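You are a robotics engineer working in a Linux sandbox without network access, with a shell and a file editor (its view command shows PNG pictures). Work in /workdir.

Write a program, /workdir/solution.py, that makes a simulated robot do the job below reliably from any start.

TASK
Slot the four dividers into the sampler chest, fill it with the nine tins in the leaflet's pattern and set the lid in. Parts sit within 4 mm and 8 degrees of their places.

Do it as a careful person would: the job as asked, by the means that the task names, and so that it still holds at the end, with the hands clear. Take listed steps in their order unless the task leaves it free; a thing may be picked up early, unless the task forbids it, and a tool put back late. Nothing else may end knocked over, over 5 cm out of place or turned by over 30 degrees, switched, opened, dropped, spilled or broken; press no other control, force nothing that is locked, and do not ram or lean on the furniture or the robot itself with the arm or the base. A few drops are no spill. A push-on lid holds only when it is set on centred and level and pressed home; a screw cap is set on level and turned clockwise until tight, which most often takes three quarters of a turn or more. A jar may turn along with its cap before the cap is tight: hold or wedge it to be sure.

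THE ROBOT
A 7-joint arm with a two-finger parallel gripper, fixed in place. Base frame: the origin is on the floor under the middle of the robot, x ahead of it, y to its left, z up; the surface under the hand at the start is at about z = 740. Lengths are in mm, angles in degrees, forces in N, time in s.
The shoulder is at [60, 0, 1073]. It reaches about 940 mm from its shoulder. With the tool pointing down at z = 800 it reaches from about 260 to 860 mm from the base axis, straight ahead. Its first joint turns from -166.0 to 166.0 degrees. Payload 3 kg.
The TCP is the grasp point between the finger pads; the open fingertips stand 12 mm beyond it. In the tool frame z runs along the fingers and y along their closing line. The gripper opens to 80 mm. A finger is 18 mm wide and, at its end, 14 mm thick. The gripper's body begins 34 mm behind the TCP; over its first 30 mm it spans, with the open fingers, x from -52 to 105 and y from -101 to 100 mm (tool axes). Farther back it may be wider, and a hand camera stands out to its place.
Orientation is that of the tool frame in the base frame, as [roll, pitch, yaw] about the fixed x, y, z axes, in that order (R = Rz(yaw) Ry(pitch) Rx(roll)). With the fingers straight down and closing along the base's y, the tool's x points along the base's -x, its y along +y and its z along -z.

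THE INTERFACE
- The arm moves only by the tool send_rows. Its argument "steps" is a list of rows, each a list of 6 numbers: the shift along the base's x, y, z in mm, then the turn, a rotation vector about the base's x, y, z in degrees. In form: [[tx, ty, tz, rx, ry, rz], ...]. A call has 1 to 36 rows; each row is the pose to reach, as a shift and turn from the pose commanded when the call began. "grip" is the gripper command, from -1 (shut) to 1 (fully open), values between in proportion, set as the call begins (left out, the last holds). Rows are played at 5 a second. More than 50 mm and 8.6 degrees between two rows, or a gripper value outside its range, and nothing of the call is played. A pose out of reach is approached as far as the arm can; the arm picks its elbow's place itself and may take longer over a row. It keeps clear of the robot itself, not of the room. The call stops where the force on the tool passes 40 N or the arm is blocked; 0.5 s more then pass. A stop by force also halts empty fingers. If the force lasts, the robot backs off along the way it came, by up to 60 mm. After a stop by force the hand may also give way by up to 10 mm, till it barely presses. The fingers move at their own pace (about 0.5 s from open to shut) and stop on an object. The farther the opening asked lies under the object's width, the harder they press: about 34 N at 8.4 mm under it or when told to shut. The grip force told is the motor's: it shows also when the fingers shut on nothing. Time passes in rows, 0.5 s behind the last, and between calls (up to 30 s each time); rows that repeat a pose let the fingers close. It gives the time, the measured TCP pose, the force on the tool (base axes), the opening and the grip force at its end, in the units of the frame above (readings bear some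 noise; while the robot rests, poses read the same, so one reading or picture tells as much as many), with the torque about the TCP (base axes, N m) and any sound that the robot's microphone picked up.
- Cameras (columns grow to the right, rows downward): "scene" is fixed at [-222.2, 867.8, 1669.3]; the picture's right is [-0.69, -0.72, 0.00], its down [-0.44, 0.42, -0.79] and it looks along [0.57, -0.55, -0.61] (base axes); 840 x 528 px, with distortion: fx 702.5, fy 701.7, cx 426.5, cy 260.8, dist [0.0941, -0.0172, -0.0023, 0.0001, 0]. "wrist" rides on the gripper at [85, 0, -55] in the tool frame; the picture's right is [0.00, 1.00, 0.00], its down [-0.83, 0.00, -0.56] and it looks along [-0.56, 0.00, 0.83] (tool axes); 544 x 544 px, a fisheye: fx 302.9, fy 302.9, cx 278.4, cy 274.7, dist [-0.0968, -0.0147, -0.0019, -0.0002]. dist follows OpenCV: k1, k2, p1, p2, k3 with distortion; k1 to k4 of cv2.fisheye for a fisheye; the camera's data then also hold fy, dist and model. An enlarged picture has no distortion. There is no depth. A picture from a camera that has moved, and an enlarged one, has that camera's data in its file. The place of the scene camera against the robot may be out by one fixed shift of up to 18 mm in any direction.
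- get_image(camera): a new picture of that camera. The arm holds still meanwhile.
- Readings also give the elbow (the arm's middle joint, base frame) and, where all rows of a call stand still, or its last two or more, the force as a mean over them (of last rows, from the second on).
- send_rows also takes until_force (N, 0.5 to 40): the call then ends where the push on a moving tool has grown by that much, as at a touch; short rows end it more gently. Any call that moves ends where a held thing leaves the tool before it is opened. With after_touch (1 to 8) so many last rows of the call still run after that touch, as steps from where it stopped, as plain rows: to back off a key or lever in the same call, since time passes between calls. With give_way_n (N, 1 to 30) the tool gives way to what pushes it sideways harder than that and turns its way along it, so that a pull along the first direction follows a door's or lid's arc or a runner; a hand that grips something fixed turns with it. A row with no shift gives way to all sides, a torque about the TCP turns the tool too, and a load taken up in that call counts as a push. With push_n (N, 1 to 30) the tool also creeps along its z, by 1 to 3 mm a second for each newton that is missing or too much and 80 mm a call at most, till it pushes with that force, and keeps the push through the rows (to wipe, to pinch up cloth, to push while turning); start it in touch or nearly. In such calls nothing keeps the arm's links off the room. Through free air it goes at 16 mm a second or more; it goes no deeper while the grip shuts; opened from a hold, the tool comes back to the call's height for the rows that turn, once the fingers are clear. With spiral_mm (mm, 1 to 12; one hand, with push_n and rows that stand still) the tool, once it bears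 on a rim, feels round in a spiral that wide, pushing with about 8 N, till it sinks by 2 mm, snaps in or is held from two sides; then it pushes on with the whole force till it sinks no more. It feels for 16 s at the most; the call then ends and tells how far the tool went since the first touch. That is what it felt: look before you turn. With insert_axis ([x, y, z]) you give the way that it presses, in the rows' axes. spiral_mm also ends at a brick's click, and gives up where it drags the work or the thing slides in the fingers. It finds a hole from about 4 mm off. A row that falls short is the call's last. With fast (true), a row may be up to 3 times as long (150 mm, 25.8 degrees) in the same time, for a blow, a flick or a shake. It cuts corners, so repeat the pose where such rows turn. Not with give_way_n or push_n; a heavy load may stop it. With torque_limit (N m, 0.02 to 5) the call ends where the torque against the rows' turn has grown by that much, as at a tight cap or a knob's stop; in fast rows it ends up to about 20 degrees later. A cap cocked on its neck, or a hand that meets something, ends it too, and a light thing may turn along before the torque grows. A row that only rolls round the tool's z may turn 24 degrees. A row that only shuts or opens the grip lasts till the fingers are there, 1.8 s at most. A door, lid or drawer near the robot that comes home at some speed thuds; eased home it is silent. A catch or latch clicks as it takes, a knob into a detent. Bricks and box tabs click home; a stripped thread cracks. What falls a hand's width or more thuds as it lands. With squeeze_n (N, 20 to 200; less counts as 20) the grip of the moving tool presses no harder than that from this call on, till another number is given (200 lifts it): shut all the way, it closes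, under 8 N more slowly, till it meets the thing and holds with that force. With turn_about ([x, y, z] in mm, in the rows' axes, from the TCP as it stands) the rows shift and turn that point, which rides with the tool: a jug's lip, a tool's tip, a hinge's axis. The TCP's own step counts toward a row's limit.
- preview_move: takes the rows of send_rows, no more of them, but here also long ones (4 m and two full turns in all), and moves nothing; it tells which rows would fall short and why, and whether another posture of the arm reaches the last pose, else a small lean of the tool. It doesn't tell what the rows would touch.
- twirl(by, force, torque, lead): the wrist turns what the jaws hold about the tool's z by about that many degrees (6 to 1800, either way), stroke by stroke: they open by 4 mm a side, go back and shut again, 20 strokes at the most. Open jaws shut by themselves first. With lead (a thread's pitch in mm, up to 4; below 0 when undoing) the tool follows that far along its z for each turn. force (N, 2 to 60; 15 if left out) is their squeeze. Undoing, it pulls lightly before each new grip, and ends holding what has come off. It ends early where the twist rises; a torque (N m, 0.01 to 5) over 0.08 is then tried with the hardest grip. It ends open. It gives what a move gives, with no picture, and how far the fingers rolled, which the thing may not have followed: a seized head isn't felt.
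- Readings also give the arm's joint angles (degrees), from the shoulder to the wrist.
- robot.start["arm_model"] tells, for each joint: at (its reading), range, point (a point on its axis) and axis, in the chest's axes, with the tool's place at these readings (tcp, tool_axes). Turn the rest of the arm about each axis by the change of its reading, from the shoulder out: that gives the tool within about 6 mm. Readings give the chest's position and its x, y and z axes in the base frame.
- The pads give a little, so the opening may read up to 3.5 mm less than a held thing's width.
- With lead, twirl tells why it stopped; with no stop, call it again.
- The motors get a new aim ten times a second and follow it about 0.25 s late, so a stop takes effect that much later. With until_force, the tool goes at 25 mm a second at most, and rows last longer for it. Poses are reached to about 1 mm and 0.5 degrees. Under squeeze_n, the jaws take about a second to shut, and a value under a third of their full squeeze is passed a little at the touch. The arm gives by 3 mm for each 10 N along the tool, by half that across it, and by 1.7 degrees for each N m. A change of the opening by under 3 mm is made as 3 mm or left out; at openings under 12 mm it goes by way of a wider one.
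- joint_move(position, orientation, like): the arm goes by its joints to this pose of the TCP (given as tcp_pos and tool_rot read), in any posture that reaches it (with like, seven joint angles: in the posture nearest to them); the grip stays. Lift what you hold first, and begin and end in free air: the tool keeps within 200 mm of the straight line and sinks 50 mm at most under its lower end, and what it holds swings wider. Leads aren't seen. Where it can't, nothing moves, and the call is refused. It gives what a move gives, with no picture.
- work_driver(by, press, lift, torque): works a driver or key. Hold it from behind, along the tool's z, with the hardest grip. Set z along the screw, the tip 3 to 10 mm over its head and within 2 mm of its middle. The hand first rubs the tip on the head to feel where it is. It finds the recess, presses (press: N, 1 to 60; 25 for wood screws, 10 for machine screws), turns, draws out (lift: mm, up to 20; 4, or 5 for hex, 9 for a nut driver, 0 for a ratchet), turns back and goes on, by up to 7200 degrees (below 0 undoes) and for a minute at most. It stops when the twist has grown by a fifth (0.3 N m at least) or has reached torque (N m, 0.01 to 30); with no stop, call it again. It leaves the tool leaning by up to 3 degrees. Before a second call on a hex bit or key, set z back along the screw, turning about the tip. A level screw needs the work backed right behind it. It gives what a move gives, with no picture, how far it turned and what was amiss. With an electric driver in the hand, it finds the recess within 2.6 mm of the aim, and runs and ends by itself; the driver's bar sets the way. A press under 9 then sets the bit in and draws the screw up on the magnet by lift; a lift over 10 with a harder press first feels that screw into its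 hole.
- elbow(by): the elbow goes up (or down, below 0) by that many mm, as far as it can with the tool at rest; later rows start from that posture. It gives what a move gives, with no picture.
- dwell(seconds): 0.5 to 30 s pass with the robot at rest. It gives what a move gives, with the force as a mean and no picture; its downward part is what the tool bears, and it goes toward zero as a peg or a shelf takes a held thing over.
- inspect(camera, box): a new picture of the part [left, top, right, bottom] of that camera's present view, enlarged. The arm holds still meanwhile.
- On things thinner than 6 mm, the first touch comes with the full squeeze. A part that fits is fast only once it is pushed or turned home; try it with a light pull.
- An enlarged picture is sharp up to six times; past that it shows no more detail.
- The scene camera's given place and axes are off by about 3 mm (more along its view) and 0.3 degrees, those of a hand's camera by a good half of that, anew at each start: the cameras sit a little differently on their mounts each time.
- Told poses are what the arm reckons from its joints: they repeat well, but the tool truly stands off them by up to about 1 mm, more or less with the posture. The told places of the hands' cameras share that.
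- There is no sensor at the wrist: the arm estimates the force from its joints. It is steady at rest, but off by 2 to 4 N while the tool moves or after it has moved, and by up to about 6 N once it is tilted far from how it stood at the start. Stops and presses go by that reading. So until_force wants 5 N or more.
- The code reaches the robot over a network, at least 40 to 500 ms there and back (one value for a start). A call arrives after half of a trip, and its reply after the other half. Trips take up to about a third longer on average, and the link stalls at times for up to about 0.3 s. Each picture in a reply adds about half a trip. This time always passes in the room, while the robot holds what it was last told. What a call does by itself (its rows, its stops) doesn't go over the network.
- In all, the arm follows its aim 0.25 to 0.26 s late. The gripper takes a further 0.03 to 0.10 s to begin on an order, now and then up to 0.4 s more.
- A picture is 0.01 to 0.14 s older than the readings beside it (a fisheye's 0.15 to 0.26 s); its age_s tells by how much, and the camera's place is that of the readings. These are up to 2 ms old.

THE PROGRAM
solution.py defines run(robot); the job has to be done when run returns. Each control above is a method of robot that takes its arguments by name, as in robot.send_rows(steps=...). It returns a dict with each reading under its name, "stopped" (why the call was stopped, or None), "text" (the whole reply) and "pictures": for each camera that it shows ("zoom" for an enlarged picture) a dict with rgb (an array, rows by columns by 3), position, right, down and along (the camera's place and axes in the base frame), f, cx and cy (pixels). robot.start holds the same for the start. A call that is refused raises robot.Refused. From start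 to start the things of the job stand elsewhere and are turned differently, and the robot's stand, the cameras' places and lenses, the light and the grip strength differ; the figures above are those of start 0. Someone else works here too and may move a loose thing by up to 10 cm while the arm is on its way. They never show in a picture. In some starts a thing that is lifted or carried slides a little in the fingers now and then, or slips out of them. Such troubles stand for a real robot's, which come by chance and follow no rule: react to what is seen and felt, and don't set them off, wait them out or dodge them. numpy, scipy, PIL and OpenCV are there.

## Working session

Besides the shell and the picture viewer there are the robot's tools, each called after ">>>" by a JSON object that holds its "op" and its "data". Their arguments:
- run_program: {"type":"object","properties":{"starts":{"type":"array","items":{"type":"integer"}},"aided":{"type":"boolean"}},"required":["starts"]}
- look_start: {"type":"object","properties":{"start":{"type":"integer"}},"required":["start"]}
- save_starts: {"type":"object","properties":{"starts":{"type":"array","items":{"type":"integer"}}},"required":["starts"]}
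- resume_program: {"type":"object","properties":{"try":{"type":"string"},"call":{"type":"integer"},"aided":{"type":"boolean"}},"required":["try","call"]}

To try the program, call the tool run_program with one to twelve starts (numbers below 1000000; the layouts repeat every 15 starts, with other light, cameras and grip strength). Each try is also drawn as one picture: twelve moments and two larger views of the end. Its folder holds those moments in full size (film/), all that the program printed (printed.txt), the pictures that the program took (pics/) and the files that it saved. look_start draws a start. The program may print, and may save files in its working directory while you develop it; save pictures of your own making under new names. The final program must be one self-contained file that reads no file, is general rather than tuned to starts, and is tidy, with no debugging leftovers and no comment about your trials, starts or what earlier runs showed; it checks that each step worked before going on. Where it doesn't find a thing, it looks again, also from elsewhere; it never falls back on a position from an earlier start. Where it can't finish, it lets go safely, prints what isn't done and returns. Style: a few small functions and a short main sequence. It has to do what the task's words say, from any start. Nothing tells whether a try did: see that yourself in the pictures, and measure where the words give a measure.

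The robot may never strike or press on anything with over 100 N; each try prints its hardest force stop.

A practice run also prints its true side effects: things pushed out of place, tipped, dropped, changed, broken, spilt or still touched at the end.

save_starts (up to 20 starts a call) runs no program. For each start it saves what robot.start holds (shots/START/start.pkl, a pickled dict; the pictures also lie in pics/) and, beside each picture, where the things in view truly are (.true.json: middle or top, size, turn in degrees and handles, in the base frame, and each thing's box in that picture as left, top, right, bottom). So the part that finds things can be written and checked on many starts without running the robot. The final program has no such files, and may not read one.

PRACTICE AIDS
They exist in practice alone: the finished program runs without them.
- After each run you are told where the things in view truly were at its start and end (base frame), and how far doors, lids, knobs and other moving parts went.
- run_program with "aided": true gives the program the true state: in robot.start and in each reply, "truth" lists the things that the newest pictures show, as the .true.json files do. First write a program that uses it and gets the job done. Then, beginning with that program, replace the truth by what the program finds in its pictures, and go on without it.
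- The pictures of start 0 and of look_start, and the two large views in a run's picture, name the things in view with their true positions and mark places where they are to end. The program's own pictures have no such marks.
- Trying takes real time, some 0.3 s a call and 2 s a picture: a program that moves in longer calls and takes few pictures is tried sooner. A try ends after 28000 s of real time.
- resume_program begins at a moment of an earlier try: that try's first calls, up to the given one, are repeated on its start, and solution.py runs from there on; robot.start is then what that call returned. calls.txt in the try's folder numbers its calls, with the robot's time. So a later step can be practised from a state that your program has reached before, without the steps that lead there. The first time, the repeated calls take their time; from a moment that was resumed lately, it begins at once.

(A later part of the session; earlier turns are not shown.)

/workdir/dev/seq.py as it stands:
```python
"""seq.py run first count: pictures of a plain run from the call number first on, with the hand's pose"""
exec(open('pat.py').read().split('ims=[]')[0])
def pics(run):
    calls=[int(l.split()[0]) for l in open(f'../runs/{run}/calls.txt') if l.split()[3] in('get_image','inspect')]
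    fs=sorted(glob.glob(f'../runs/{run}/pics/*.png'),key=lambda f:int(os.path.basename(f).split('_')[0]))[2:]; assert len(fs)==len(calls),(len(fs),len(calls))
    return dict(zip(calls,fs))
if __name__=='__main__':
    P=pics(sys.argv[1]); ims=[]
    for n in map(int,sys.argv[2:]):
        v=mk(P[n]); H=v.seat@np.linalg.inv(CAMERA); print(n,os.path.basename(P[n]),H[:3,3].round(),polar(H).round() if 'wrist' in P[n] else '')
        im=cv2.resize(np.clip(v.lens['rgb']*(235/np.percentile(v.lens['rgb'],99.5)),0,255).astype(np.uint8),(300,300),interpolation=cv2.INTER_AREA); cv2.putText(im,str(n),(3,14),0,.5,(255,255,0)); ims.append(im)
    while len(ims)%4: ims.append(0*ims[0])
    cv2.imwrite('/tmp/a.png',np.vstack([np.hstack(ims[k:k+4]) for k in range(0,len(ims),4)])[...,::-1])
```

```bash
cd /workdir; cat src/c_arm.py src/d_bench.py
```

```text
# ---------------------------------------------------------------- the hand's shape and reach

UPPER_ARM, FOREARM, TWISTS = 326.6, 392.8, (-95, 185)
BODY_BOXES = np.array([[(-34, -101, 34), (52, 101, 130)],
                       [(-105, -25, 34), (-34, 25, 100)],
                       [(-70, -70, 130), (70, 70, 300)]])


def finger_boxes(gap, stroke=0):
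    """The fingers at an opening, with the room that each sweeps as it opens by a stroke."""
    y = gap / 2
    one = np.array([[(-9, y, -12), (9, y + stroke + 14, 11)], [(-11, y + 3, 11), (11, y + stroke + 30, 34)]])
    return np.concatenate([one, np.sort(one * [1, -1, 1], axis=1)])


def polar(T):
    """Distance, bearing and height of the TCP; twist, lean and roll of the hand."""
    yaw, roll, pitch = Rotation.from_matrix(T[:3, :3]).as_euler("ZXY", degrees=True)
    direction = bearing(T[:3, 3])
    twist = (yaw - direction + 135) % 360 - 135
    return np.array([np.hypot(*(T[:2, 3] - SHOULDER[:2])), direction, T[2, 3], twist, pitch, roll])


def strain(T):
    """How hard a pose of the hand is for the arm: 0 when easy, over 1 when out of reach."""
    inward = (SHOULDER - T[:3, 3]) @ T[:3, :2]
    wrist = apply(T, (*88 * inward / np.hypot(*inward), 207)) - SHOULDER
    stretch, outward = np.linalg.norm(wrist), wrist[:2] / np.hypot(*wrist[:2])
    spanned = np.clip((stretch ** 2 + FOREARM ** 2 - UPPER_ARM ** 2) / (2 * stretch * FOREARM), -1, 1)
    slope = np.arccos(spanned) - np.arcsin(wrist[2] / stretch) + 0.21
    x, y = np.r_[np.cos(slope) * outward, -np.sin(slope)] @ T[:3, :2]
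    bend = np.r_[np.sin(slope) * outward, np.cos(slope)] @ T[:3, 2]
    twist = (135 - np.degrees(np.arctan2(y, x))) % 360 - 135
    return max(0, (stretch - 680) / 32, (360 - stretch) / 80, (abs(twist - 45) - 125) / 27, (0.3 - bend) / 0.18)


def sweep(A, B, bulge):
    """Rows from A to B round the arm's first joint, bulging inward and upward by so much."""
    a, b = polar(A), polar(B)

    def rows(count):
        shares = np.linspace(0, 1, count + 1)[:, None]
        way = a + shares * (b - a) + np.sin(np.pi * shares) * [-bulge[0], 0, bulge[1], 0, 0, 0]
        return [radial(*p[:3]) @ pose(0, 0, 0, *p[3:]) for p in way]

    steps = [np.divide(apart(P, Q), (36, 7.5)).max() for P, Q in itertools.pairwise(rows(12))]
    return rows(int(max(steps) * 12) + 1)[1:]


# ---------------------------------------------------------------- the arm

class Arm:
    """Moves the hand and takes its pictures; load is the part held, hold the hand's pose on it."""

    def __init__(self, robot):
        self.robot, self.mount, self.load, self.hold = robot, np.eye(4), None, None
        self.note(robot.start)
        self.aim = self.hand
        self.finder = View(robot.start["pictures"]["wrist"], self.hand, self.mount)

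    def note(self, reply):
        tool = Rotation.from_euler("xyz", [reply["tool_rot"]], degrees=True)
        self.hand = pivoted(tool, np.zeros(3), reply["tcp_pos"])[0] @ pose(pitch=180)
        self.gap = reply["finger_gap"]

    def play(self, poses, **options):
        """Goes through the poses; tells whether it came to the last one."""
        for first in range(0, len(poses), 36):
            batch, gap = poses[first:first + 36], self.gap
            turns = Rotation.from_matrix([P[:3, :3] @ self.aim[:3, :3].T for P in batch])
            rows = np.c_[[P[:3, 3] - self.aim[:3, 3] for P in batch], turns.as_rotvec(degrees=True)]
            reply = self.robot.send_rows(steps=rows.tolist(), **options)
            self.note(reply)
            arrived = not reply["stopped"] and near(self.hand, batch[-1], 4, 3)
            steady = arrived and near(self.hand, batch[-1], 1.3, 0.7)
            self.aim = blend(batch[-1], self.hand, 0.2) if steady else self.hand
            if self.load and (self.gap < max(gap / 2, 1) or "left the tool" in str(reply["stopped"])):
                self.unload()
                raise Mishap("it left the fingers")
            if not arrived:
                return False
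        return True

    def slide(self, T, step=15.0, **options):
        """Goes straight to T; tells whether it got there."""
        count = int(np.divide(apart(self.aim, T), (step, 5)).max()) + 1
        return self.play([blend(self.aim, T, (k + 1) / count) for k in range(count)], **options)

    def feel(self, T, step=4.0):
        """Goes slowly toward T and stops at a touch; gives how far over T it ends."""
        self.slide(T, step, until_force=10)
        return self.hand[2, 3] - T[2, 3]

    def probe(self):
        """Feels round in a small spiral for the opening under the load, and pushes it in."""
        self.play([self.aim] * 2, push_n=10, spiral_mm=4, insert_axis=[0, 0, -1])
        self.slide(shifted(self.aim, z=3))

    def grip(self, gap):
        self.play([self.aim], grip=min(gap / 40 - 1, 1))

    def shape(self):
        return np.r_[finger_boxes(self.gap), BODY_BOXES]

    def held(self):
        """The pose of the load."""
        return self.hand @ np.linalg.inv(self.hold)

    def unload(self):
        self.load.pose, self.load = self.held(), None

    def over(self, T, height):
        """T moved up or down until the hand and its load just clear this height."""
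        depth = lowest(T, self.shape())
        if self.load:
            depth = min(depth, lowest(T @ np.linalg.inv(self.hold), self.load.kind.shape))
        return shifted(T, z=height - depth)

    def room(self, T, obstacles):
        """Clearance of the hand and its load with the hand at T."""
        room = clearance(T, self.shape(), obstacles)
        if self.load:
            room = min(room, clearance(T @ np.linalg.inv(self.hold), self.load.kind.shape, obstacles))
        return room

    def travel(self, T, obstacles, **options):
        """Goes to T through free air by the least detour that keeps its distance."""
        wanted = min(self.room(self.aim, obstacles), self.room(T, obstacles), 18) - 3
        for bulge in sorted(itertools.product((0, 40, 90, 150, 230), (0, 25, 70, 150)), key=sum):
            way = sweep(self.aim, T, bulge)
            if all(strain(P) < 1.1 and self.room(P, obstacles) >= wanted for P in way[:-1]):
                if self.play(way + [T], **options):
                    return
                break
        self.untangle()
        raise Mishap("the arm has no free way")

    def untangle(self):
        """Rises, and goes by the joints to a plain posture high over the table."""
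        self.slide(self.over(self.aim, TABLE + 330))
        direction = bearing(self.hand[:3, 3])
        with contextlib.suppress(self.robot.Refused):
            self.note(self.robot.joint_move(position=radial(480, direction, TABLE + 400)[:3, 3].tolist(),
                                            orientation=[180, 0, direction - 180],
                                            like=[direction, 0, 0, 110, 0, 70, 0]))
            self.aim = self.hand

    def look(self, points=None):
        """A new picture, enlarged on the points where they fill little of it."""
        self.finder.seat = self.hand @ CAMERA
        uv = self.finder.pixels(points).clip(0, 543) if points is not None else None
        if uv is not None and 8 < np.ptp(uv, axis=0).min() and np.ptp(uv, axis=0).max() < 340:
            box = np.int32([uv.min(0), uv.max(0)]).ravel().tolist()
            picture = self.robot.inspect(camera="wrist", box=box)["pictures"]["zoom"]
        else:
            picture = self.robot.get_image(camera="wrist")["pictures"]["wrist"]
        view = View(picture, self.hand, self.mount)
        for box in finger_boxes(self.gap):
            view.hide(apply(self.hand, spread(*box, 50)))
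        return view
# ---------------------------------------------------------------- the parts

CUBE = Rotation.create_group("O")
LEANS = (0, 12, -12, 22, -22, 30, -30, 38, -38, 45, -45)


@dataclass(eq=False)
class Hold:
    """A way to hold a part: a spot on one of its faces, and the hand's pose on that spot."""
    spot: np.ndarray
    hand: np.ndarray
    width: float
    cost: float


@dataclass(eq=False)
class Kind:
    name: str
    colour: str
    shape: np.ndarray
    outline: np.ndarray
    marks: np.ndarray
    holds: list

    def __post_init__(self):
        self.model, self.height = np.r_[self.outline, self.marks], self.shape[:, 1, 2].max()
        self.top, self.middle = self.model[self.model[:, FACE, 2] > 0.9], np.array([0, 0, self.height / 2])
        self.holds = sorted(self.holds, key=lambda hold: hold.cost)


@dataclass(eq=False)
class Part:
    """A loose part. It is lost while its pose is a guess; shunned are the grips that failed on it."""
    kind: Kind
    pose: np.ndarray
    lost: bool = False
    slid: bool = False
    shunned: list = field(default_factory=list)

    def __post_init__(self):
        self.origin = self.pose


def holds_at(spot, width, cost, shape, depths=(20, 12)):
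    """Yields the holds at a spot that keep the hand's body off the part; a leaning or shallow one costs more."""
    points = np.concatenate([spread(*box, 6) for box in shape])
    for lean, depth in itertools.product(LEANS, depths):
        hand = above(pose(pitch=lean), finger_boxes(0), -depth)
        if gaps(spot @ hand, BODY_BOXES, points).min() > 3:
            yield Hold(spot, hand, width, cost + max(lean / 30, -lean / 15) + (20 - depth) / 4)


def box_holds(size):
    """Yields the holds on all faces of a box that fit between the fingers."""
    for turn in pivoted(CUBE, np.zeros(3), (0, 0, size[2] / 2)):
        length, width, height = size @ np.abs(turn[:3, :3])
        for shift in (0, -0.326, 0.326, -0.44, 0.44) if width < 70 else ():
            yield from holds_at(turn @ pose(shift * length, 0, height / 2), width, 16 * shift ** 2 + 1 - turn[2, 2],
                                extent(size)[None], (20, 12, 4.5) if height < 5 else (20, 12))


LONG_DIVIDER, SHORT_DIVIDER = DIVIDERS = [
    Kind(name, "wood", extent(size)[None], divider_outline(size), divider_marks(size, *notch), box_holds(size))
    for name, size, notch in (("long divider", LONG, (28.25, 13)), ("short divider", SHORT, (23.25, -13)))]
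TIN_HOLDS = list(box_holds(TIN))
TINS = {colour: Kind(f"{colour} tin", colour, extent(TIN)[None], tin_outline(colour), tin_marks(colour), TIN_HOLDS)
        for colour in PAINT_TINT}
LID_SHAPE = np.array([extent(LID), extent(KNOB)])
KNOB_HOLDS = [hold for turn in range(0, 360, 30) for hold in holds_at(pose(z=KNOB[2], yaw=turn), KNOB[0], 0, LID_SHAPE)]
COVER = Kind("lid", "gold", LID_SHAPE, LID_FRAME, LID_FRAME[:0], KNOB_HOLDS)

CELLS = [(column, row) for row in (1, 0, -1) for column in (-1, 0, 1)]
RACK_SLOTS = [(kind, pose(0, y, RACK_FLOOR))
              for kind, y in ((LONG_DIVIDER, 60), (LONG_DIVIDER, 20), (SHORT_DIVIDER, -20), (SHORT_DIVIDER, -60))]
CHEST_SHAPE = np.array([extent((*CHEST[:2], CHEST_FLOOR))] + [
    np.sort(apply(side_face(CHEST, quarter), [(-x, -y, -CHEST_WALL), (x, y, 0)]), axis=0)
    for quarter in range(4) for x, y in [(CHEST[quarter % 2] / 2, CHEST[2] / 2)]])


# ---------------------------------------------------------------- finding things from above

def find_flat(views, model, area, what):
    """The pose of a level edge model that lies anywhere in the area."""
    T, score = match(views, model, area, 330, 600, 2, range(0, 180, 3))
    if score < 0.3:
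        raise Mishap(f"the {what} is not to be seen")
    return fit(views, model, T, (5, 5, 0, 3, 0, 0), (5, 3))[0]


def find_leaflet(views, area):
    """The pose of the leaflet's foot: the spot where a white sheet best fills its outline."""
    table = table_tone(views)
    inside = lattice(np.linspace(-195, 195, 6), np.linspace(-135, 135, 4), [0])
    beside = lattice((-230, 230), (-135, -45, 45), [0])
    front = lattice(np.linspace(-195, 195, 6), [-20], [0])
    probes = np.r_[apply(SHEET_FACE, np.r_[inside, beside]), front]
    weights = np.r_[np.ones(len(inside)), -1.5 * np.ones(len(beside) + len(front))]
    spots = raster(area @ pose(200), 300, 400, 20).reshape(-1, 1, 3)
    best = (-np.inf, None)
    for yaw in heading(area) - 90 + np.arange(-60, 61, 6):
        points = spots + apply(pose(yaw=yaw), probes)
        scores = sum((view.sees(points) & has_colour(view.sample(points), table, "white")) @ weights
                     for view in views)
        if scores.max() > best[0]:
            best = scores.max(), pose(*spots[scores.argmax(), 0], yaw)
    T, share = fit(views, SHEET_BORDER, best[1], (15, 15, 0, 5, 0, 0), (25, 12, 6))
    if share < 0.3:
        raise Mishap("the leaflet is not to be seen")
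    return T


def read_pattern(views, leaflet):
    """The colour of each cell in the leaflet's plan of the chest from above."""
    inks = {"green": (0.1, -0.1), "red": (0.58, 0.0), "yellow": (0.35, -0.4)}
    patches = np.array([(101 + 26 * column, -105 + 21.5 * row, 0) for column, row in CELLS])
    points = apply(leaflet @ SHEET_FACE, patches[:, None] + lattice((-8, 8), (-6, 0, 6), [0]))
    tones = [view.sample(points) for view in views if view.sees(points).all()]
    if not tones:
        raise Mishap("the leaflet's plan is hidden")
    tones = np.median(np.concatenate(tones, 1), 1) - table_tone(views)
    return [min(inks, key=lambda ink: np.hypot(*(np.subtract(inks[ink], (r - g, b - g)))))
            for r, g, b in tones]


def find_tins(views, area, kind, count):
    """The clearest tins of a kind that stand on the table."""
    points, found = raster(area, 380, 620, 3), []
    votes = ndimage.gaussian_filter(columns(views, points, kind.colour, (12, 25, 38, 50)), 3)
    peaks, last = ndimage.label((votes == ndimage.maximum_filter(votes, 25)) & (votes > 0.25))
    for peak in range(1, last + 1):
        T, score = match(views, kind.top, pose(*points[peaks == peak][0]), 26, 26, 1, range(0, 180, 6))
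        if score > 0.17:
            found.append((score, Part(kind, T)))
    if len(found) < count:
        raise Mishap(f"a {kind.name} is not to be seen")
    return [part for _, part in sorted(found, key=lambda entry: -entry[0])[:count]]


def find_tall_things(views, area, known):
    """Points on the carton: brown columns that stand clear of the known things."""
    points = raster(area, 500, 700, 12)
    tall = ndimage.binary_opening(columns(views, points, "brown", (30, 60, 90, 120)) > 0.7, np.ones((3, 3)))
    for T, radius in known:
        tall &= np.linalg.norm(points - T[:3, 3], axis=-1) > radius
    return points[tall] + [0, 0, 135]


def find_table(views, area):
    """The lines that bound the table top, as far as it is seen."""
    points = raster(area, 340, 620, 10)
    bare = ndimage.minimum_filter(ndimage.median_filter(columns(views, points, "table", [0]), 3), 7) > 0.4
    return spatial.ConvexHull(points[bare, :2]).equations


class Bench:
    """What is known of the table: the chest, the loose parts and what else is in the way."""

    def __init__(self, views, area):
        chest = find_flat(views, CHEST_BAND, area, "chest")
        self.chest = chest if chest[:3, 1] @ area[:3, 0] > 0 else chest @ pose(yaw=180)
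        leaflet = find_leaflet(views, area)
        self.pattern, self.placed = read_pattern(views, leaflet), []
        dividers = np.concatenate([moved(T, kind.top) for kind, T in RACK_SLOTS])
        self.rack = match(views, ends_of(dividers), find_flat(views, dividers, area, "rack"), 25, 1, 1, (0, 180))[0]
        self.parts = [Part(kind, self.rack @ T) for kind, T in RACK_SLOTS]
        self.parts.append(Part(COVER, find_flat(views, LID_FRAME, area, "lid")))
        for colour, kind in TINS.items():
            self.parts += find_tins(views, area, kind, self.pattern.count(colour))
        sheet = apply(leaflet @ SHEET_FACE, spread((-215, -150, 0), (215, 155, 0), 15))
        known = [(self.chest, 170), (self.rack, 160)] + [(part.pose, 60) for part in self.parts]
        self.fixtures = np.r_[sheet, find_tall_things(views, area, known)]
        self.edges, spots = find_table(views, area), raster(area, 300, 600, 10)
        self.bare = spots[self.on_table(spots, 50, (420, 790))]

    def on_table(self, points, margin, reach):
        """Which points lie over the table by this margin, and within this range of the arm's first joint."""
        inland = -(points[..., :2] @ self.edges[:, :2].T + self.edges[:, 2]).max(-1)
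        distance = np.linalg.norm(points[..., :2] - SHOULDER[:2], axis=-1)
        return (inland > margin) & (distance > reach[0]) & (distance < reach[1])

    def refresh(self, views):
        """Measures anew those of the known things that the views show well; the dividers ride with the rack."""
        def refit(model, T, *others):
            fits = [fit(views, model, guess, (3, 3, 0, 2, 0, 0), (6, 3)) for guess in (T, *others)]
            found, share = max(fits, key=lambda entry: entry[1])
            return found if share > 0.5 else T

        rack = self.rack
        self.chest, self.rack = (refit(rim, T, match(views, rim, T, 45, 45, 1.5, range(-20, 21, 2))[0])
                                 for rim, T in ((CHEST_RIM, self.chest), (RACK_RIM, rack)))
        for part in self.parts:
            if not part.lost:
                carried = self.rack @ between(rack, part.pose) if part.kind in DIVIDERS else part.pose
                part.pose = refit(part.kind.top, carried)

    def solids(self, but=None):
        """Pose, shape and colour of the chest, the rack and all parts but one."""
        return ([(self.chest, CHEST_SHAPE, "wood"), (self.rack, extent(RACK)[None], "brown")]
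                + [(self.chest @ seat, kind.shape, kind.colour) for kind, seat in self.placed]
                + [(part.pose, part.kind.shape, part.kind.colour)
                   for part in self.parts if part is not but and not part.lost])

    def obstacles(self, but=None):
        return np.concatenate([upper_side(T, shape) for T, shape, _ in self.solids(but)] + [self.fixtures])

    def free_spots(self, part):
        """The roomiest spots of the table, well apart."""
        room, spots = spatial.KDTree(self.obstacles(but=part)[:, :2]).query(self.bare[:, :2])[0], []
        while len(spots) < 5 and room.max(initial=0) > 45:
            spots.append(pose(*self.bare[room.argmax()]))
            room[np.linalg.norm(self.bare - spots[-1][:3, 3], axis=1) < 100] = 0
        return spots


# ---------------------------------------------------------------- finding a part that lies anyhow

class Search:
    """Looks for a part in any pose: it has to cover what shows its colour and is nothing known."""

    def __init__(self, views, kind, bench, table=None):
        self.views, self.kind, self.bench, self.probes = views, kind, bench, CHANCE.choice(kind.outline, 120)
        self.probes[:, POINT] -= CHANCE.uniform(1, 4 if kind is COVER else 18, (120, 1)) * self.probes[:, ACROSS]
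        self.evidence, self.table = [], table_tone(views) if table is None else table
        clouds = [(apply(T, spread(*box, 3)), colour)
                  for T, shape, colour in bench.solids() for box in shape if colour != "gold"]
        alike = [cloud for cloud, colour in clouds if colour == kind.colour.replace("gold", "wood")]
        for view in views:
            unknown = view.distances(np.concatenate(alike + [np.zeros((0, 3))])) == FAR
            coloured = ndimage.grey_closing(has_colour(view.tones, self.table, kind.colour), int(view.lens["f"] / 60))
            self.evidence.append(cv2.GaussianBlur(np.float32(np.where(coloured, unknown, -0.7)), (0, 0), 1))
            view.depth = np.minimum(view.depth, view.distances(np.concatenate([cloud for cloud, _ in clouds])) + 10)

    def support(self, points):
        """What each view says for or against the part being at these points."""
        return np.array([view.sees(points) * view.sample(points, evidence)
                         for view, evidence in zip(self.views, self.evidence)])

    def likeness(self, poses):
        probes = moved(poses, self.probes)
        sights = np.array([view.seat[:3, 3] - probes[..., POINT, :] for view in self.views])
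        facing = (sights * probes[..., FACE, :]).sum(-1) / np.linalg.norm(sights, axis=-1)
        return (np.maximum(facing, 0) * self.support(probes[..., POINT, :])).sum(0).mean(1)

    def raised(self, poses):
        """The poses, lifted out of the table where they dip into it."""
        depths = (self.kind.shape[0] * poses[:, None, 2, :3]).min(1).sum(1)
        poses[:, 2, 3] = np.maximum(poses[:, 2, 3], TABLE - 1 - depths)
        return poses

    def climb(self, poses, step, keep):
        """Improves the best of the poses by random nudges; gives them, the best first."""
        poses = poses[np.argsort(-self.likeness(poses))[:keep]]
        scores, levers = self.likeness(poses), np.linalg.norm(self.kind.shape[0, 1] * (1 - np.eye(3)), axis=1)
        for _ in range(30):
            nudges = CHANCE.normal(size=(keep, 6)) * step * CHANCE.choice([0, 0.4, 1.5], (keep, 6))
            pivots = CHANCE.choice(self.probes[:, POINT], keep)
            turns = Rotation.from_rotvec(nudges[:, 3:] / levers)
            tried = self.raised(poses @ pivoted(turns, pivots, pivots + nudges[:, :3]))
            gains = np.maximum(self.likeness(tried) - scores, 0)
            poses[gains > 0], scores = tried[gains > 0], scores + gains
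        return poses[np.argsort(-scores)]

    def guesses(self, point, radius, count=10000):
        """The likeliest poses round a point that differ from each other."""
        layers = (raster(pose(*point[:2], TABLE + z), radius, radius, 4) for z in range(2, 130, 4))
        spots = np.concatenate([layer[self.support(layer).sum(0) > 1.4] for layer in layers])
        clear = spatial.KDTree(self.bench.fixtures[:, :2]).query(spots[:, :2])[0] > 15
        spots, guesses = spots[clear & self.bench.on_table(spots, -60, (300, 900))], []
        if len(spots):
            tilts = Rotation.from_rotvec(CHANCE.normal(size=(count, 3)) * CHANCE.choice([0, 0.4], (count, 1)))
            yaws = Rotation.from_euler("z", CHANCE.uniform(0, 2 * np.pi, (count, 1)))
            turns = tilts * yaws * CUBE[CHANCE.integers(len(CUBE), size=count)]
            pivots = CHANCE.choice(self.probes[:, POINT], count)
            poses = self.raised(pivoted(turns, pivots, CHANCE.choice(spots, count)))
            for step, keep in ((10, 500), (5, 200), (2.5, 100)):
                poses = self.climb(poses, step, keep)
            while len(poses) and len(guesses) < 4:
                guesses.append(poses[0])
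                middles = poses[:, :3, :3] @ self.kind.middle + poses[:, :3, 3]
                poses = poses[np.linalg.norm(middles - middles[0], axis=1) > 5]
        return guesses

    def best_of(self, guesses):
        """Fits each guess to the edges; gives the best pose, its share of edges and how credible it is."""
        poses, shares = map(np.array, zip(*(
            fit(self.views, self.kind.model, T, (3, 3, 3, 4, 4, 4), (6, 3), about=T @ pose(*self.kind.middle))
            for T in guesses)))
        probes = moved(poses, self.probes)[..., POINT, :]
        taken = np.min([gaps(T, shape, probes) for T, shape, _ in self.bench.solids()], 0) < 1.5
        credit = self.likeness(poses) + 0.1 - 0.3 * taken.reshape(len(poses), -1).mean(1)
        best = np.argmax(shares * np.sqrt(credit.clip(0)) * np.where(poses[:, 2, 2] < -0.9, 0.87, 1))
        return poses[best], shares[best], credit[best]

    def result(self, guesses):
        """The best of the guesses, turned over in whichever way shows the part's marks."""
        T, size = self.best_of(guesses)[0], np.ptp(self.kind.shape[0], axis=0)
        flips = pivoted(CUBE, self.kind.middle, self.kind.middle)
        return self.best_of(T @ flips[np.abs(size @ np.abs(flips[:, :3, :3]) - size).max(1) < 20])
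```

```bash
cd /workdir; cat src/e_steps.py; cat dev/l8.py; cat dev/ed.py
```

```text
# ---------------------------------------------------------------- planning a move

AIR, REGRIP = TABLE + CHEST[2] + 20, 8
APPROACHES = [(0, 18, pose()), (2, 8, pose())] + [
    (2 + turn / 10, 18 + turn / 2, pose(**{axis: side * turn}))
    for turn in (15, 30) for axis in ("yaw", "roll") for side in (1, -1)]


@dataclass
class Move:
    """Takes a part to a target. The hand comes to it at entry, so far open; with no hold it drags the part."""
    cost: float
    hold: Hold = None
    entry: np.ndarray = None
    opening: float = None
    target: np.ndarray = None


def hand_cost(hand, width, opening, obstacles):
    """How awkward a pose of the hand is for taking or leaving a part; infinite where it can't be."""
    if hand[2, 2] < 0.5 or (effort := max(strain(hand), strain(shifted(hand, z=80)))) > 1:
        return np.inf
    twist, body = polar(hand)[3], clearance(hand, BODY_BOXES, obstacles)
    if body < 4 or not TWISTS[0] - 12 < twist < TWISTS[1] + 12:
        return np.inf
    below = obstacles[gaps(hand, finger_boxes(opening), obstacles) < 55, None] - np.outer((0, 16, 32, 48), (0, 0, 1))
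    fingers = clearance(shifted(hand, z=4), finger_boxes(width, (opening - width) / 2), below.reshape(-1, 3))
    return 2 * effort ** 2 + 2 / fingers + 12 / body + abs(twist) / 400 if fingers > 2 else np.inf


def shunning(hand, shunned):
    """The cost of coming to a part much as a grip did that failed."""
    return sum(5 * np.exp(-np.hypot(*apart(hand, T)) / 20) for T in shunned)


def letting_go(kind, target, hold):
    """Where the hand opens: a tin or a divider that is part way in is let go at the chest's rim."""
    hand = target @ hold
    if kind is COVER:
        return hand
    depth = min(lowest(hand, BODY_BOXES) - 3, np.inf if kind in DIVIDERS else lowest(hand, finger_boxes(0)))
    return shifted(hand, z=np.clip(TABLE + CHEST[2] + 2.5 - depth, 0, 38))


def swing(kind, hold, skew):
    """How far the closing fingers move a part's corners when they come to it askew."""
    corners = apply(np.linalg.inv(hold.spot), lattice(*kind.shape[0].T))
    return np.linalg.norm(apply(skew, corners) - corners, axis=1).max()


def best_move(kind, start, goals, obstacles, shunned=()):
    """The cheapest move from the start to a goal (a pose, and what it costs to go on from there)."""
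    best, ups = Move(np.inf), np.array([T[2] for T, _ in goals])
    for hold in itertools.takewhile(lambda hold: hold.cost < best.cost, kind.holds):
        grasp = hold.spot @ hold.hand
        ends = list(itertools.compress(goals, ups @ grasp[:, 2] > 0.5))
        if not ends or start[2] @ grasp[:, 2] < 0.2:
            continue
        for cost, margin, skew in APPROACHES[:4] if hold.width > 50 else APPROACHES:
            entry, opening = start @ hold.spot @ skew @ hold.hand, min(hold.width + margin, 80)
            cost += hold.cost + shunning(entry, shunned)
            if cost + ends[0][1] >= best.cost or swing(kind, hold, skew) > 30:
                continue
            cost += hand_cost(entry, hold.width, opening, obstacles)
            for T, onward in itertools.takewhile(lambda goal: cost + goal[1] < best.cost, ends):
                end = T @ grasp if onward else letting_go(kind, T, grasp)
                total = cost + hand_cost(end, hold.width, hold.width + 10, obstacles) + onward
                if total < best.cost:
                    best = Move(total, hold, entry, opening, T)
            if cost < np.inf:
                break
    return best


def best_presses(part, obstacles):
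    """The easiest poses of the shut hand on the low side of a lying divider, each with its cost."""
    low, presses = part.kind.middle + np.clip(part.pose[2, :3] * 20, -1, 1) * [-35, 0, -14], []
    for shift, *turn in itertools.product((0, -32, 32), range(0, 360, 15), (0, 20, -20, 35), (0, 10, -10)):
        spot = apply(part.pose, low + [shift, 0, 0])
        hand = above(pose(*spot, *turn), finger_boxes(0), spot[2] + 1.5)
        cost = abs(shift) / 16 + abs(turn[2]) / 10 + 3 * (1 - hand[2, 2]) + shunning(hand, part.shunned)
        presses.append((cost + hand_cost(hand, 0, 0, obstacles), hand))
    return sorted(presses, key=lambda press: press[0])[:48]


def best_drag(bench, part, goals, obstacles, best):
    """A way to drag a lying divider to where a grip takes it, if one is cheaper than the best move."""
    kind, middle = part.kind, apply(part.pose, part.kind.middle)
    flat = pose(*middle[:2], TABLE + 1.5, heading(part.pose), roll=90 * np.sign(part.pose[2, 1])) @ pose(*-kind.middle)
    plan = obstacles[obstacles[:, 2] > TABLE + 10] * [1, 1, 0] + [0, 0, TABLE]
    presses = best_presses(part, obstacles)
    for distance, direction in itertools.product((35, 70, 105, 140, 175), range(0, 360, 15)):
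        way = np.outer(np.linspace(0, distance, 7), pose(yaw=direction)[:3, 0])
        covered = [(gaps(shifted(flat, *step), kind.shape, plan) < 2).sum() for step in way]
        cost, end = REGRIP + distance / 40 + covered[-1] / 5, shifted(flat, *way[-1])
        if max(covered) > covered[0] + 1 or not bench.on_table(middle + way[-1], 25, (350, 850)):
            continue
        cost += best_move(kind, end, goals, obstacles).cost
        for extra, hand in presses if cost < best.cost else ():
            total = cost + extra + max(hand_cost(shifted(hand, *step), 0, 0, obstacles) for step in way[::2])
            if total < best.cost:
                best = Move(total, None, hand, 0, end)
    return best


def resting_poses(bench, part):
    """Yields the ways to put a part down between two grips, those nearest to upright first."""
    kind, obstacles = part.kind, bench.obstacles(but=part)

    def laid(frames, yaws, rolls, room):
        turns = [pose(yaw=yaw, roll=roll) @ pose(*-kind.middle) for yaw in yaws for roll in rolls]
        poses = [above(frame @ turn, kind.shape, TABLE) for frame in frames for turn in turns]
        return [T for T in poses if gaps(T, kind.shape, obstacles).min() > room]

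    spots, compass = bench.free_spots(part), range(0, 360, 45)
    if kind in DIVIDERS:
        slots = [bench.rack @ T @ pose(yaw=yaw) for _, T in RACK_SLOTS for yaw in (0, 180)]
        yield [T for T in slots if gaps(shifted(T, z=30), kind.shape, obstacles).min() > 10]
        on_end = pose(0, CHEST[2] / 2, 2.5, roll=-5) @ pose(y=kind.shape[0, 1, 0] - CHEST[2])
        walls = [bench.chest @ side_face(CHEST, quarter) @ pose(x) for quarter in range(4) for x in (0, -35, 35)]
        yield laid([wall @ on_end for wall in walls], (90, -90), (90, -90), 0.5)
        yield laid(spots, compass, (90, -90), 20)
    else:
        yield laid(spots, compass, [0], 20)
        yield laid([spot @ pose(yaw=yaw, roll=90) for spot in spots for yaw in compass], range(0, 360, 90), [0], 20)


def next_move(bench, part, seat, regrips=3):
    """The first of the cheapest series of moves, by way of resting poses, that ends in the seat."""
    goals, obstacles = [(bench.chest @ seat @ pose(yaw=yaw), 0) for yaw in (0, 180)], bench.obstacles(but=part)
    best = best_move(part.kind, part.pose, goals, obstacles, part.shunned)
    for count, poses in enumerate(itertools.islice(resting_poses(bench, part), regrips), 1):
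        if best.cost > (count + 0.5) * REGRIP:
            costs = [best_move(part.kind, T, goals, obstacles).cost + REGRIP for T in poses]
            goals = sorted(goals + [goal for goal in zip(poses, costs) if goal[1] < np.inf], key=lambda goal: goal[1])
            best = best_move(part.kind, part.pose, goals, obstacles, part.shunned)
    if part.kind in DIVIDERS and abs(part.pose[2, 1]) > 0.5:
        best = best_drag(bench, part, goals, obstacles, best)
    return best


def handiest(bench, kind, seat):
    """The part of a kind to take next: the outermost divider, or the tin that is easiest to get."""
    parts = [part for part in bench.parts if part.kind is kind]
    return parts[0] if kind in DIVIDERS else min(parts, key=lambda part: next_move(bench, part, seat, 0).cost)


# ---------------------------------------------------------------- looking

OVERLOOKS = ((520, -32, 1150, 15), (620, -11, 1150, 0), (520, 11, 1150, 0), (600, 32, 1150, -15),
             (640, 20, 1100, 30), (480, 0, 1120, 0), (640, -24, 1100, -20), (560, -42, 1120, 30))


def survey(arm, camera):
    """Takes stock of the table that the scene camera faces, from further places while something is missing."""
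    reach = (TABLE + 30 - camera["position"][2]) / camera["along"][2]
    middle, views = bearing(np.add(camera["position"], np.multiply(camera["along"], reach))), []
    for distance, side, height, twist in OVERLOOKS:
        arm.travel(radial(distance, middle + side, height) @ pose(yaw=twist), np.zeros((0, 3)), grip=1)
        views.append(arm.look())
        if len(views) >= 4:
            try:
                return Bench(views[-4:], radial(640, middle, TABLE))
            except Mishap as mishap:
                missing = mishap
    raise missing


def hover(arm, bench, hand, **options):
    """Takes the hand to a pose to look from, or as near to it as is easy."""
    obstacles, inward = bench.obstacles(but=arm.load), -radial(0, bearing(hand[:3, 3]), 0)[:2, 0]
    hand = hand @ pose(yaw=np.clip(polar(hand)[3], *TWISTS) - polar(hand)[3])
    while (strain(hand) > 0.7 or arm.room(hand, obstacles) < 15) and polar(hand)[0] > 400:
        hand = shifted(hand, *inward * 10, 4)
    arm.travel(hand, obstacles, **options)


def look_round(arm, bench, point, stations, subject=None):
    """Views of a point from stations: the hand's twist, and its offset in its own axes."""
    views = []
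    for twist, offset in stations:
        hover(arm, bench, pose(*point[:2], TABLE, bearing(point) + twist) @ pose(*offset), grip=1)
        views.append(arm.look(subject))
    return views


def calibrate(arm, bench):
    """Fits the camera's seat on the hand to views of the chest from four sides."""
    stations = ((-90, (10, 45, 160)), (0, (45, -35, 200)), (90, (10, -45, 160)), (180, (45, 35, 200)))
    for _ in range(3):
        views = look_round(arm, bench, bench.chest[:3, 3], stations)
        chest = match(views, CHEST_BAND, bench.chest, 120, 120, 2, range(-30, 31, 2))[0]
        bench.chest, share = fit(views, CHEST_RIM, chest, (5, 5, 0, 3, 0, 0), (8, 5, 3, 1.5, 1),
                                 mount_give=(2, 2, 2, 0.1, 0.1, 0.1))
        if share > 0.65 and near(views[0].mount, np.eye(4), 12, 1):
            arm.mount = views[0].mount
            return
    raise Mishap("the views of the chest do not agree")


def track_chest(arm, bench, yaw):
    """Looks at the chest from over it, and again if it stands elsewhere than it did."""
    for height in (160, 175, 190):
        hover(arm, bench, pose(*apply(bench.chest, (0, 0, height)), yaw) @ pose(30))
        view = arm.look()
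        if arm.load and arm.load.kind is not COVER:
            view.hide(apply(arm.held(), spread(*arm.load.kind.shape[0] + [[-3], [3]], 25)))
        chest, share = fit([view], CHEST_RIM, bench.chest, (3, 3, 1, 2, 0, 0), (3, 2, 1))
        if share > 0.5:
            chest[2, 3] = TABLE
            bench.chest = blend(bench.chest, chest, 0.5) if near(chest, bench.chest, 1.5, 1) else chest
            return
        chest, score = match([view], CHEST_BAND, bench.chest, 120, 120, 1.5, range(-40, 41, 2))
        if score > 0.2:
            bench.chest = chest
    raise Mishap("the chest is not where it stood")


def locate(arm, bench, part, yaw):
    """Measures the pose of an upright part from close over it; a divider from between its ends."""
    kind, top = part.kind, part.kind.top
    station = pose(*part.pose[:2, 3], max(AIR + 20, part.pose[2, 3] + kind.height + 40), yaw)
    hover(arm, bench, station @ pose(22 if kind in DIVIDERS else 0), grip=1)
    view = arm.look(apply(part.pose, spread(*kind.shape[0] + [(-20, -20, 0), (20, 20, 0)], 50)))
    window, yaws = ((25, 25), range(-90, 90, 3)) if kind in TINS.values() else ((25, 15), range(-12, 13))
    T, score = match([view], top, part.pose, *window, 0.5, yaws)
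    if kind in DIVIDERS and score > 0.25:
        T, score = match([view], ends_of(top), T, 25, 0.3, 0.5)
    T, share = fit([view], top, T, (2, 2, 1, 3, 0, 0), (2, 1.5))
    if score < 0.25 or share < 0.4:
        raise Mishap("it is not where it stood")
    part.pose = np.r_[T[:2], part.pose[2:]]


def settled(bench, kind, T):
    """A measured pose, set level and on the table, the rack or the chest's floor where it nearly is."""
    middle, axis = apply(T, kind.middle), T[:3, np.abs(T[2, :3]).argmax()]
    if abs(axis[2]) > np.cos(np.radians(5)):
        T = pivoted(Rotation.from_rotvec([np.cross(axis * np.sign(axis[2]), (0, 0, 1))]), middle, middle)[0] @ T
    levels = [0]
    for place, size, floors in ((bench.rack, RACK, [RACK_FLOOR, RACK[2]]), (bench.chest, CHEST, [CHEST_FLOOR])):
        if gaps(place, extent((*size[:2], FAR))[None], middle) == 0:
            levels = floors
    level = min(TABLE + np.array(levels), key=lambda level: abs(lowest(T, kind.shape) - level))
    return above(T, kind.shape, level) if abs(lowest(T, kind.shape) - level) < 4 else T


def find_again(arm, bench, part, expected):
    """Looks round the place where a part was lost, then from higher up and further afield."""
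    kind, point = part.kind, apply(part.pose, part.kind.middle)
    withdraw(arm, TABLE + 190)
    for height, radius, turn in ((220, 170, 0), (290, 240, -15), (350, 330, 10)):
        stations = [(twist + turn, (-40, 0, height)) for twist in (-75, 10, 95, 175)]
        views = look_round(arm, bench, point, stations)
        bench.refresh(views)
        standing = match(views, kind.top, pose(*point[:2], TABLE), radius, radius, 1.5, range(0, 180, 3))[0]
        search = Search(views, kind, bench)
        T, share, credit = search.best_of(search.guesses(point, radius) + [standing] + expected)
        if share > 0.08 and credit > 0.02:
            subject = apply(T, spread(*kind.shape[0] + [[-20], [20]], 60))
            views = look_round(arm, bench, apply(T, kind.middle), stations[::-1], subject)
            T, share, credit = Search(views, kind, bench, search.table).result([T])
            if share > 0.38 and credit > 0.02:
                part.pose, part.lost = settled(bench, kind, T), False
                return
    raise Mishap("it is not to be found")


def check_hold(arm):
    """Looks at a tin or the lid in the fingers. The lid's hold is measured; what has slid far is gripped anew, once."""
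    part, held = arm.load, arm.held()
    view = arm.look(apply(held, spread(*part.kind.shape[0] + [[-6], [6]], 80)))
    give, reaches = ((3, 0.3, 3, 5, 4, 1), (8, 4, 2, 2)) if part.kind is COVER else ((1, 0.5, 1, 0.5, 1, 0.5), (3, 3))
    T, share = fit([view], part.kind.model, held, give, reaches, about=arm.hand)
    if share < 0.42 and not part.slid:
        part.slid = True
        raise Mishap("it has slid in the fingers")
    if share > 0.42 and part.kind is COVER:
        arm.hold = between(T, arm.hand)


# ---------------------------------------------------------------- handling

def backed_off(hand):
    """The hand, drawn back from a grip by the most upward way between the pads."""
    way = np.array([0, 0, 1]) - hand[2, 1] * hand[:3, 1]
    return shifted(hand, *25 * way / np.linalg.norm(way))


def withdraw(arm, height=AIR):
    """Goes straight up until the hand and its load are over everything."""
    if arm.over(arm.aim, height)[2, 3] > arm.aim[2, 3] + 1:
        arm.slide(arm.over(arm.aim, height))


def over_part(part):
    """A height at which the hand is clear of a part and of all else."""
    return max(AIR, upper_side(part.pose, part.kind.shape)[:, 2].max() + 10)


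def let_go(arm):
    """Opens the fingers a little and takes the hand up off the part."""
    part = arm.load
    arm.unload()
    arm.grip(arm.gap + 11)
    arm.slide(backed_off(arm.aim))
    withdraw(arm, over_part(part))


def pick_up(arm, bench, part, move):
    """Grips a part as the move asks and lifts it."""
    ready = backed_off(move.entry)
    part.shunned.append(move.entry)
    high = above(ready, np.r_[finger_boxes(move.opening), BODY_BOXES], over_part(part))
    arm.travel(high, bench.obstacles(), grip=move.opening / 40 - 1)
    if (abs(move.entry[2, 1]) > 0.05 and arm.feel(ready, 5) > 4) or arm.feel(move.entry, 5) > 4:
        raise Mishap("the hand met something on its way down")
    arm.grip(0)
    gap, width = arm.gap, move.hold.width
    slack = 2 + apart(move.entry, part.pose @ move.hold.spot @ move.hold.hand)[1] / 5
    if not max(width - 4, width / 2) < gap < width + slack:
        arm.grip(move.opening)
        raise Mishap(f"the fingers shut to {gap} mm")
    part.shunned.pop()
    arm.load, arm.hold = part, move.hold.spot @ move.hold.hand @ between(move.entry, arm.hand)
    withdraw(arm)


def drag(arm, bench, part, move):
    """Presses on a part with shut fingers and draws it over the table."""
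    way = apply(move.target, part.kind.middle) - apply(part.pose, part.kind.middle)
    part.shunned.append(move.entry)
    arm.travel(above(move.entry, np.r_[finger_boxes(0), BODY_BOXES], over_part(part)), bench.obstacles(), grip=-1)
    if arm.feel(shifted(move.entry, z=-6)) > 14:
        raise Mishap("the hand met something on its way down")
    arm.slide(shifted(arm.aim, *way[:2]), 5, push_n=8)
    withdraw(arm)
    part.pose, part.lost = move.target, True


def set_down(arm, bench, target):
    """Puts the load down outside the chest."""
    part, hand = arm.load, target @ arm.hold
    arm.travel(arm.over(hand, AIR), bench.obstacles(but=part))
    if arm.feel(shifted(hand, z=-4)) > 12 and part.kind in DIVIDERS and upright(target):
        arm.probe()
    if arm.hand[2, 3] > hand[2, 3] + (35 if abs(target[2, 1]) > 0.9 else 12):
        raise Mishap("something is in the way of putting it down")
    let_go(arm)
    part.pose, part.lost = target, not upright(target)


def put_aside(arm, bench):
    """Puts the load down upright or else lying, wherever that is easiest in the hold that it has."""
    obstacles, (standing, *_, lying) = bench.obstacles(but=arm.load), resting_poses(bench, arm.load)
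    for poses in (standing, lying):
        costs = [hand_cost(T @ arm.hold, arm.gap, arm.gap + 10, obstacles) for T in poses]
        if min(costs, default=np.inf) < np.inf:
            return set_down(arm, bench, poses[np.argmin(costs)])
    raise Mishap("there is no place to put it down")


def lower_into(arm, bench, seat):
    """Lowers the held part into its seat, feeling for the way where it catches."""
    part, tin = arm.load, arm.load.kind in TINS.values()
    track_chest(arm, bench, heading(bench.chest @ seat @ arm.hold))
    target = bench.chest @ seat
    arm.travel(arm.over(target @ arm.hold, AIR), bench.obstacles(but=part))
    if part.kind not in DIVIDERS:
        check_hold(arm)
    arm.slide(arm.over(target @ arm.hold, AIR - 10))
    end = letting_go(part.kind, target, arm.hold)
    arm.feel(end if tin else shifted(end, z=-2), 3)
    for probes_left in (2, 1, 0):
        if arm.hand[2, 3] < end[2, 3] + 3 or (tin and arm.held()[2, 3] < TABLE + 50):
            return
        if probes_left:
            arm.probe()
    withdraw(arm, AIR + 40)
    raise Mishap("it catches on its way in")


def press_home(arm, bench, kind, seat):
    """Presses on a part's top with shut fingers, as upright as they reach, and feels its height."""
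    top = pose(*apply(bench.chest @ seat, (0, 0, kind.height)), heading(arm.aim))
    outward = pose(yaw=bearing(top[:3, 3]) - heading(top))
    leaning = (top @ outward @ pose(pitch=-lean) @ outward.T for lean in range(0, 46, 5))
    hand = next((hand for hand in leaning if max(strain(hand), strain(shifted(hand, z=60))) < 0.9), top)
    hand = above(hand @ pose(z=12), finger_boxes(0), top[2, 3])
    arm.travel(arm.over(hand, AIR + 20), bench.obstacles(), grip=-1)
    height = arm.feel(shifted(hand, z=-7), 3) - 7
    withdraw(arm, AIR + 20)
    if not -4.5 < height < 2.5:
        raise Mishap("it does not sit at its height")


def in_seat(bench, T, seat):
    return any(near(T, bench.chest @ seat @ pose(yaw=yaw), 5, 6) for yaw in (0, 180))


def advance(arm, bench, part, seat):
    """Makes the next move with a part; tells whether it is in its seat then."""
    if arm.load:
        put_aside(arm, bench)
    if part.lost:
        find_again(arm, bench, part, [bench.chest @ seat, part.origin, part.pose])
    if not in_seat(bench, part.pose, seat):
        if upright(part.pose):
            move = next_move(bench, part, seat, 0)
            locate(arm, bench, part, heading(move.entry) if move.hold else bearing(part.pose[:3, 3]) + 150)
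        move = next_move(bench, part, seat)
        if move.cost == np.inf:
            raise Mishap("no grip takes it from where it lies")
        if not move.hold:
            drag(arm, bench, part, move)
            return False
        pick_up(arm, bench, part, move)
        if not in_seat(bench, move.target, seat):
            set_down(arm, bench, move.target)
            return False
        lower_into(arm, bench, between(bench.chest, move.target))
        let_go(arm)
        part.pose = bench.chest @ seat
    press_home(arm, bench, part.kind, seat)
    return True


def install(arm, bench, kind, seat):
    """Brings a part of this kind into a seat, by as many moves as its pose and any mishaps ask for."""
    part = handiest(bench, kind, seat)
    for _ in range(14):
        try:
            if advance(arm, bench, part, seat):
                bench.parts.remove(part)
                bench.placed.append((kind, seat))
                return
        except Mishap as mishap:
            print(f"{kind.name}: {mishap}")
            part.lost = True
            withdraw(arm)
    raise Mishap(f"the {kind.name} could not be put in")


def stand_clear(arm):
    """Lowers what is still held until it rests, lets it go and takes the hand up."""
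    with contextlib.suppress(Mishap):
        if arm.load:
            arm.feel(arm.over(arm.aim, TABLE))
            let_go(arm)
    withdraw(arm, AIR + 60)


def assembly_steps(pattern):
    """The parts in the leaflet's order, each with its seat in the chest's frame."""
    x, y = CELL_PITCH
    steps = [(LONG_DIVIDER, pose(0, side * y / 2, CHEST_FLOOR)) for side in (1, -1)]
    steps += [(SHORT_DIVIDER, pose(side * x / 2, 0, CHEST_FLOOR, 90)) for side in (-1, 1)]
    steps += [(TINS[colour], pose(column * x, row * y, CHEST_FLOOR))
              for colour, (column, row) in zip(pattern, CELLS)]
    return steps + [(COVER, pose(z=CHEST_LEDGE))]


def run(robot):
    arm, steps = Arm(robot), None
    try:
        bench = survey(arm, robot.start["pictures"]["scene"])
        steps = assembly_steps(bench.pattern)
        calibrate(arm, bench)
        while steps:
            install(arm, bench, *steps[0])
            del steps[0]
        print("The chest is assembled.")
    except (Mishap, robot.Refused) as mishap:
        print(f"Stopped: {mishap}. Not put in:", ", ".join(kind.name for kind, _ in steps or []) or "all parts")
    finally:
        stand_clear(arm)
exec(open('seq.py').read().split("if __name__")[0])
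import lib
P=pics('025_start2008'); raw=lambda n:mk(P[n])
vs=[raw(n) for n in sorted(P)[4:8]]; c0,_=fit(vs,CHEST_RIM,match(vs,CHEST_BAND,pose(220,410,740,62),20,20,1)[0],(5,5,0,3,0,0),(8,5,3,1.5,1),mount_give=(2,2,2,.1,.1,.1)); MOUNT=vs[0].mount
def V(n,gap=80):
    v=raw(n); v.mount=MOUNT; H=v.seat@np.linalg.inv(CAMERA)
    for box in finger_boxes(gap): v.hide(apply(H,spread(*box,50)))
    return v
def bench(chest):
    b=Bench([V(n) for n in sorted(P)[:4]],radial(640,bearing([400,480]),TABLE)); b.chest=chest; b.placed=assembly_steps(b.pattern)[:13]
    b.parts=[p for p in b.parts if p.kind is COVER]; return b
if __name__=='__main__':
    print('mount',numbers(MOUNT))
    b=bench(pose(218,418,740,62)); b.parts[0].lost=True; b.refresh([V(n) for n in (382,384,386,388)]); print('after refresh',numbers(b.chest))
    for g in (b.chest,pose(218,411.4,740,62)):
        T,s=fit([V(404,24)],CHEST_RIM,g,(3,3,1,2,0,0),(3,2,1)); print('404 fit',numbers(T),s)
    T,s=match([V(404,24)],CHEST_BAND,g,30,30,1,range(-6,7)); T,s=fit([V(404,24)],CHEST_RIM,T,(3,3,1,2,0,0),(3,2,1)); print('404 match+fit',numbers(T),s)
    true=pose(216,411,810,63)
    T,s=match([V(435)],COVER.top,true,25,15,.5,range(-12,13)); print('locate 435',numbers(T),s); T,s=fit([V(435)],COVER.top,T,(2,2,1,3,0,0),(2,1.5)); print(numbers(T),s)
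    for ns in ((419,421,423,425),(427,429,431,433),(443,445,447,449),(452,454,456,458),(460,462,464,466)):
        b.chest=pose(221,422,740,63); views=[V(n) for n in ns]; b.refresh(views); S=Search(views,COVER,b,table_tone([V(n) for n in (419,421,423,425)]))
        T,sh,cr=S.best_of([true]); print(ns,'chest',numbers(b.chest)[:4],'true guess',numbers(T),round(sh,2),round(cr,2),end=' ')
        T,sh,cr=S.best_of(S.guesses(true[:3,3],170)+[b.chest@pose(z=66)]); print('search',numbers(T).round(),round(sh,2),round(cr,2))
A,B,C,D,E=['/workdir/src/'+f for f in ('a_geometry.py','b_vision.py','c_arm.py','d_bench.py','e_steps.py')]
def sub(f,a,b,new):
    s=open(f).read(); i=s.index(a); j=s.index(b,i) if b else len(s); open(f,'w').write(s[:i]+new+s[j:])
def rep(f,a,b):
    s=open(f).read(); assert a in s,a; open(f,'w').write(s.replace(a,b))
```

```bash
cd /workdir; cat dev/seq.py; cat dev/u1.py; cat build.sh inj.sh; ls; ls runs 2>/dev/null | tail -30; cat /tmp/e24.txt | head -3
```

```text
"""seq.py run first count: pictures of a plain run from the call number first on, with the hand's pose"""
exec(open('pat.py').read().split('ims=[]')[0])
def pics(run):
    calls=[int(l.split()[0]) for l in open(f'../runs/{run}/calls.txt') if l.split()[3] in('get_image','inspect')]
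    fs=sorted(glob.glob(f'../runs/{run}/pics/*.png'),key=lambda f:int(os.path.basename(f).split('_')[0]))[2:]; assert len(fs)==len(calls),(len(fs),len(calls))
    return dict(zip(calls,fs))
if __name__=='__main__':
    P=pics(sys.argv[1]); ims=[]
    for n in map(int,sys.argv[2:]):
        v=mk(P[n]); H=v.seat@np.linalg.inv(CAMERA); print(n,os.path.basename(P[n]),H[:3,3].round(),polar(H).round() if 'wrist' in P[n] else '')
        im=cv2.resize(np.clip(v.lens['rgb']*(235/np.percentile(v.lens['rgb'],99.5)),0,255).astype(np.uint8),(300,300),interpolation=cv2.INTER_AREA); cv2.putText(im,str(n),(3,14),0,.5,(255,255,0)); ims.append(im)
    while len(ims)%4: ims.append(0*ims[0])
    cv2.imwrite('/tmp/a.png',np.vstack([np.hstack(ims[k:k+4]) for k in range(0,len(ims),4)])[...,::-1])
import time; t0=time.time()
from ld import *
print('import',time.time()-t0,[len(k.holds) for k in KINDS.values()])
for run in sorted(glob.glob('../runs/015_start8[01]')):
    run=run.split('/')[-1]; L=load(run)
    vs=[view(x) for x in L[:4]]; middle=bearing(L[1].hand[:3,3])+11
    t0=time.time()
    try: b=Bench(vs,radial(640,middle,TABLE))
    except Mishap as m: print(run,m); continue
    truth=[t for x in L[:4] for t in x.truth]
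    err=[min(np.hypot(*(p.pose[:2,3]-t['centre'][:2])) for t in truth) for p in b.parts]
    t1=time.time()-t0; t0=time.time(); b.shunned=[]; out=[]
    for kind,seat in assembly_steps(b.pattern):
        p=handiest(b,kind,seat); m=next_move(b,p,seat)
        s=''
        if not in_seat(b,m.target,seat): s='*'
        out.append(f'{s}{m.cost:.1f}/{numbers(m.hold.hand)[4]:.0f}'); b.parts.remove(p); b.placed.append((kind,seat))
    print(run[-2:],''.join(c[0] for c in b.pattern),f'{t1:.0f}s err {max(err):.1f} bare {len(b.bare)} plan {time.time()-t0:.0f}s',*out,flush=True)
#!/bin/sh
cd /workdir
python3 - "$@" <<'PY'
import glob,sys,re
s='\n\n\n'.join(open(f).read().strip('\n') for f in sorted(glob.glob('src/?_*.py')))+'\n'
open('dev/lib.py','w').write(s)
open('solution.py','w').write(s+(open('dev/trace.py').read() if 'dev' in sys.argv else ''))
print(len(s.splitlines()),'lines')
PY
#!/bin/sh
# inj.sh "CHANCES=...; ROWS=...; STEPS=..."
cd /workdir; ./build.sh dev; cat dev/inject.py >> solution.py; echo "$1" >> solution.py; python3 -c "import ast;ast.parse(open('solution.py').read())"
build.sh
dev
inj.sh
mont.py
old
pics
runs
shots
solution.py
src
start0
022_start146
022_start147
022_start148
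023_start148
023_start149
023_start150
023_start152
024_start1005
024_start1006
024_start1007
024_start1008
024_start1009
024_start1010
024_start1011
024_start1012
024_start1013
024_start1014
024_start1015
024_start1016
025_start2007
025_start2008
025_start2009
025_start2011
025_start2016
025_start2022
025_start2023
025_start2024
026_start2008
026_start2023
027_start2008
1005: 592 199 -83, 569 196 -83, 596 172 -173, 616 202 -83, 588 227 -173, 554 138 -82, 599 143 97, 538 250 97, 639 206 -83, 594 199 -83, 584 256 97, 646 150 -82, 547 195 -83, 632 262 -83, 593 200 97
1006: 535 617 -149, 547 597 -149, 559 632 -59, 523 637 -149, 510 603 -59, 608 608 31, 512 658 31, 509 549 31, 585 647 31, 535 618 32, 560 579 31, 561 687 31, 487 588 -149, 463 629 31, 535 617 -149
1007: 409 614 -171, 413 591 -171, 436 619 -81, 405 637 -171, 381 610 -81, 347 652 9, 464 624 -171, 362 559 -170, 353 607 -171, 473 578 -171, 401 660 -171, 456 668 9, 417 569 -171, 409 614 -170, 410 614 9
```

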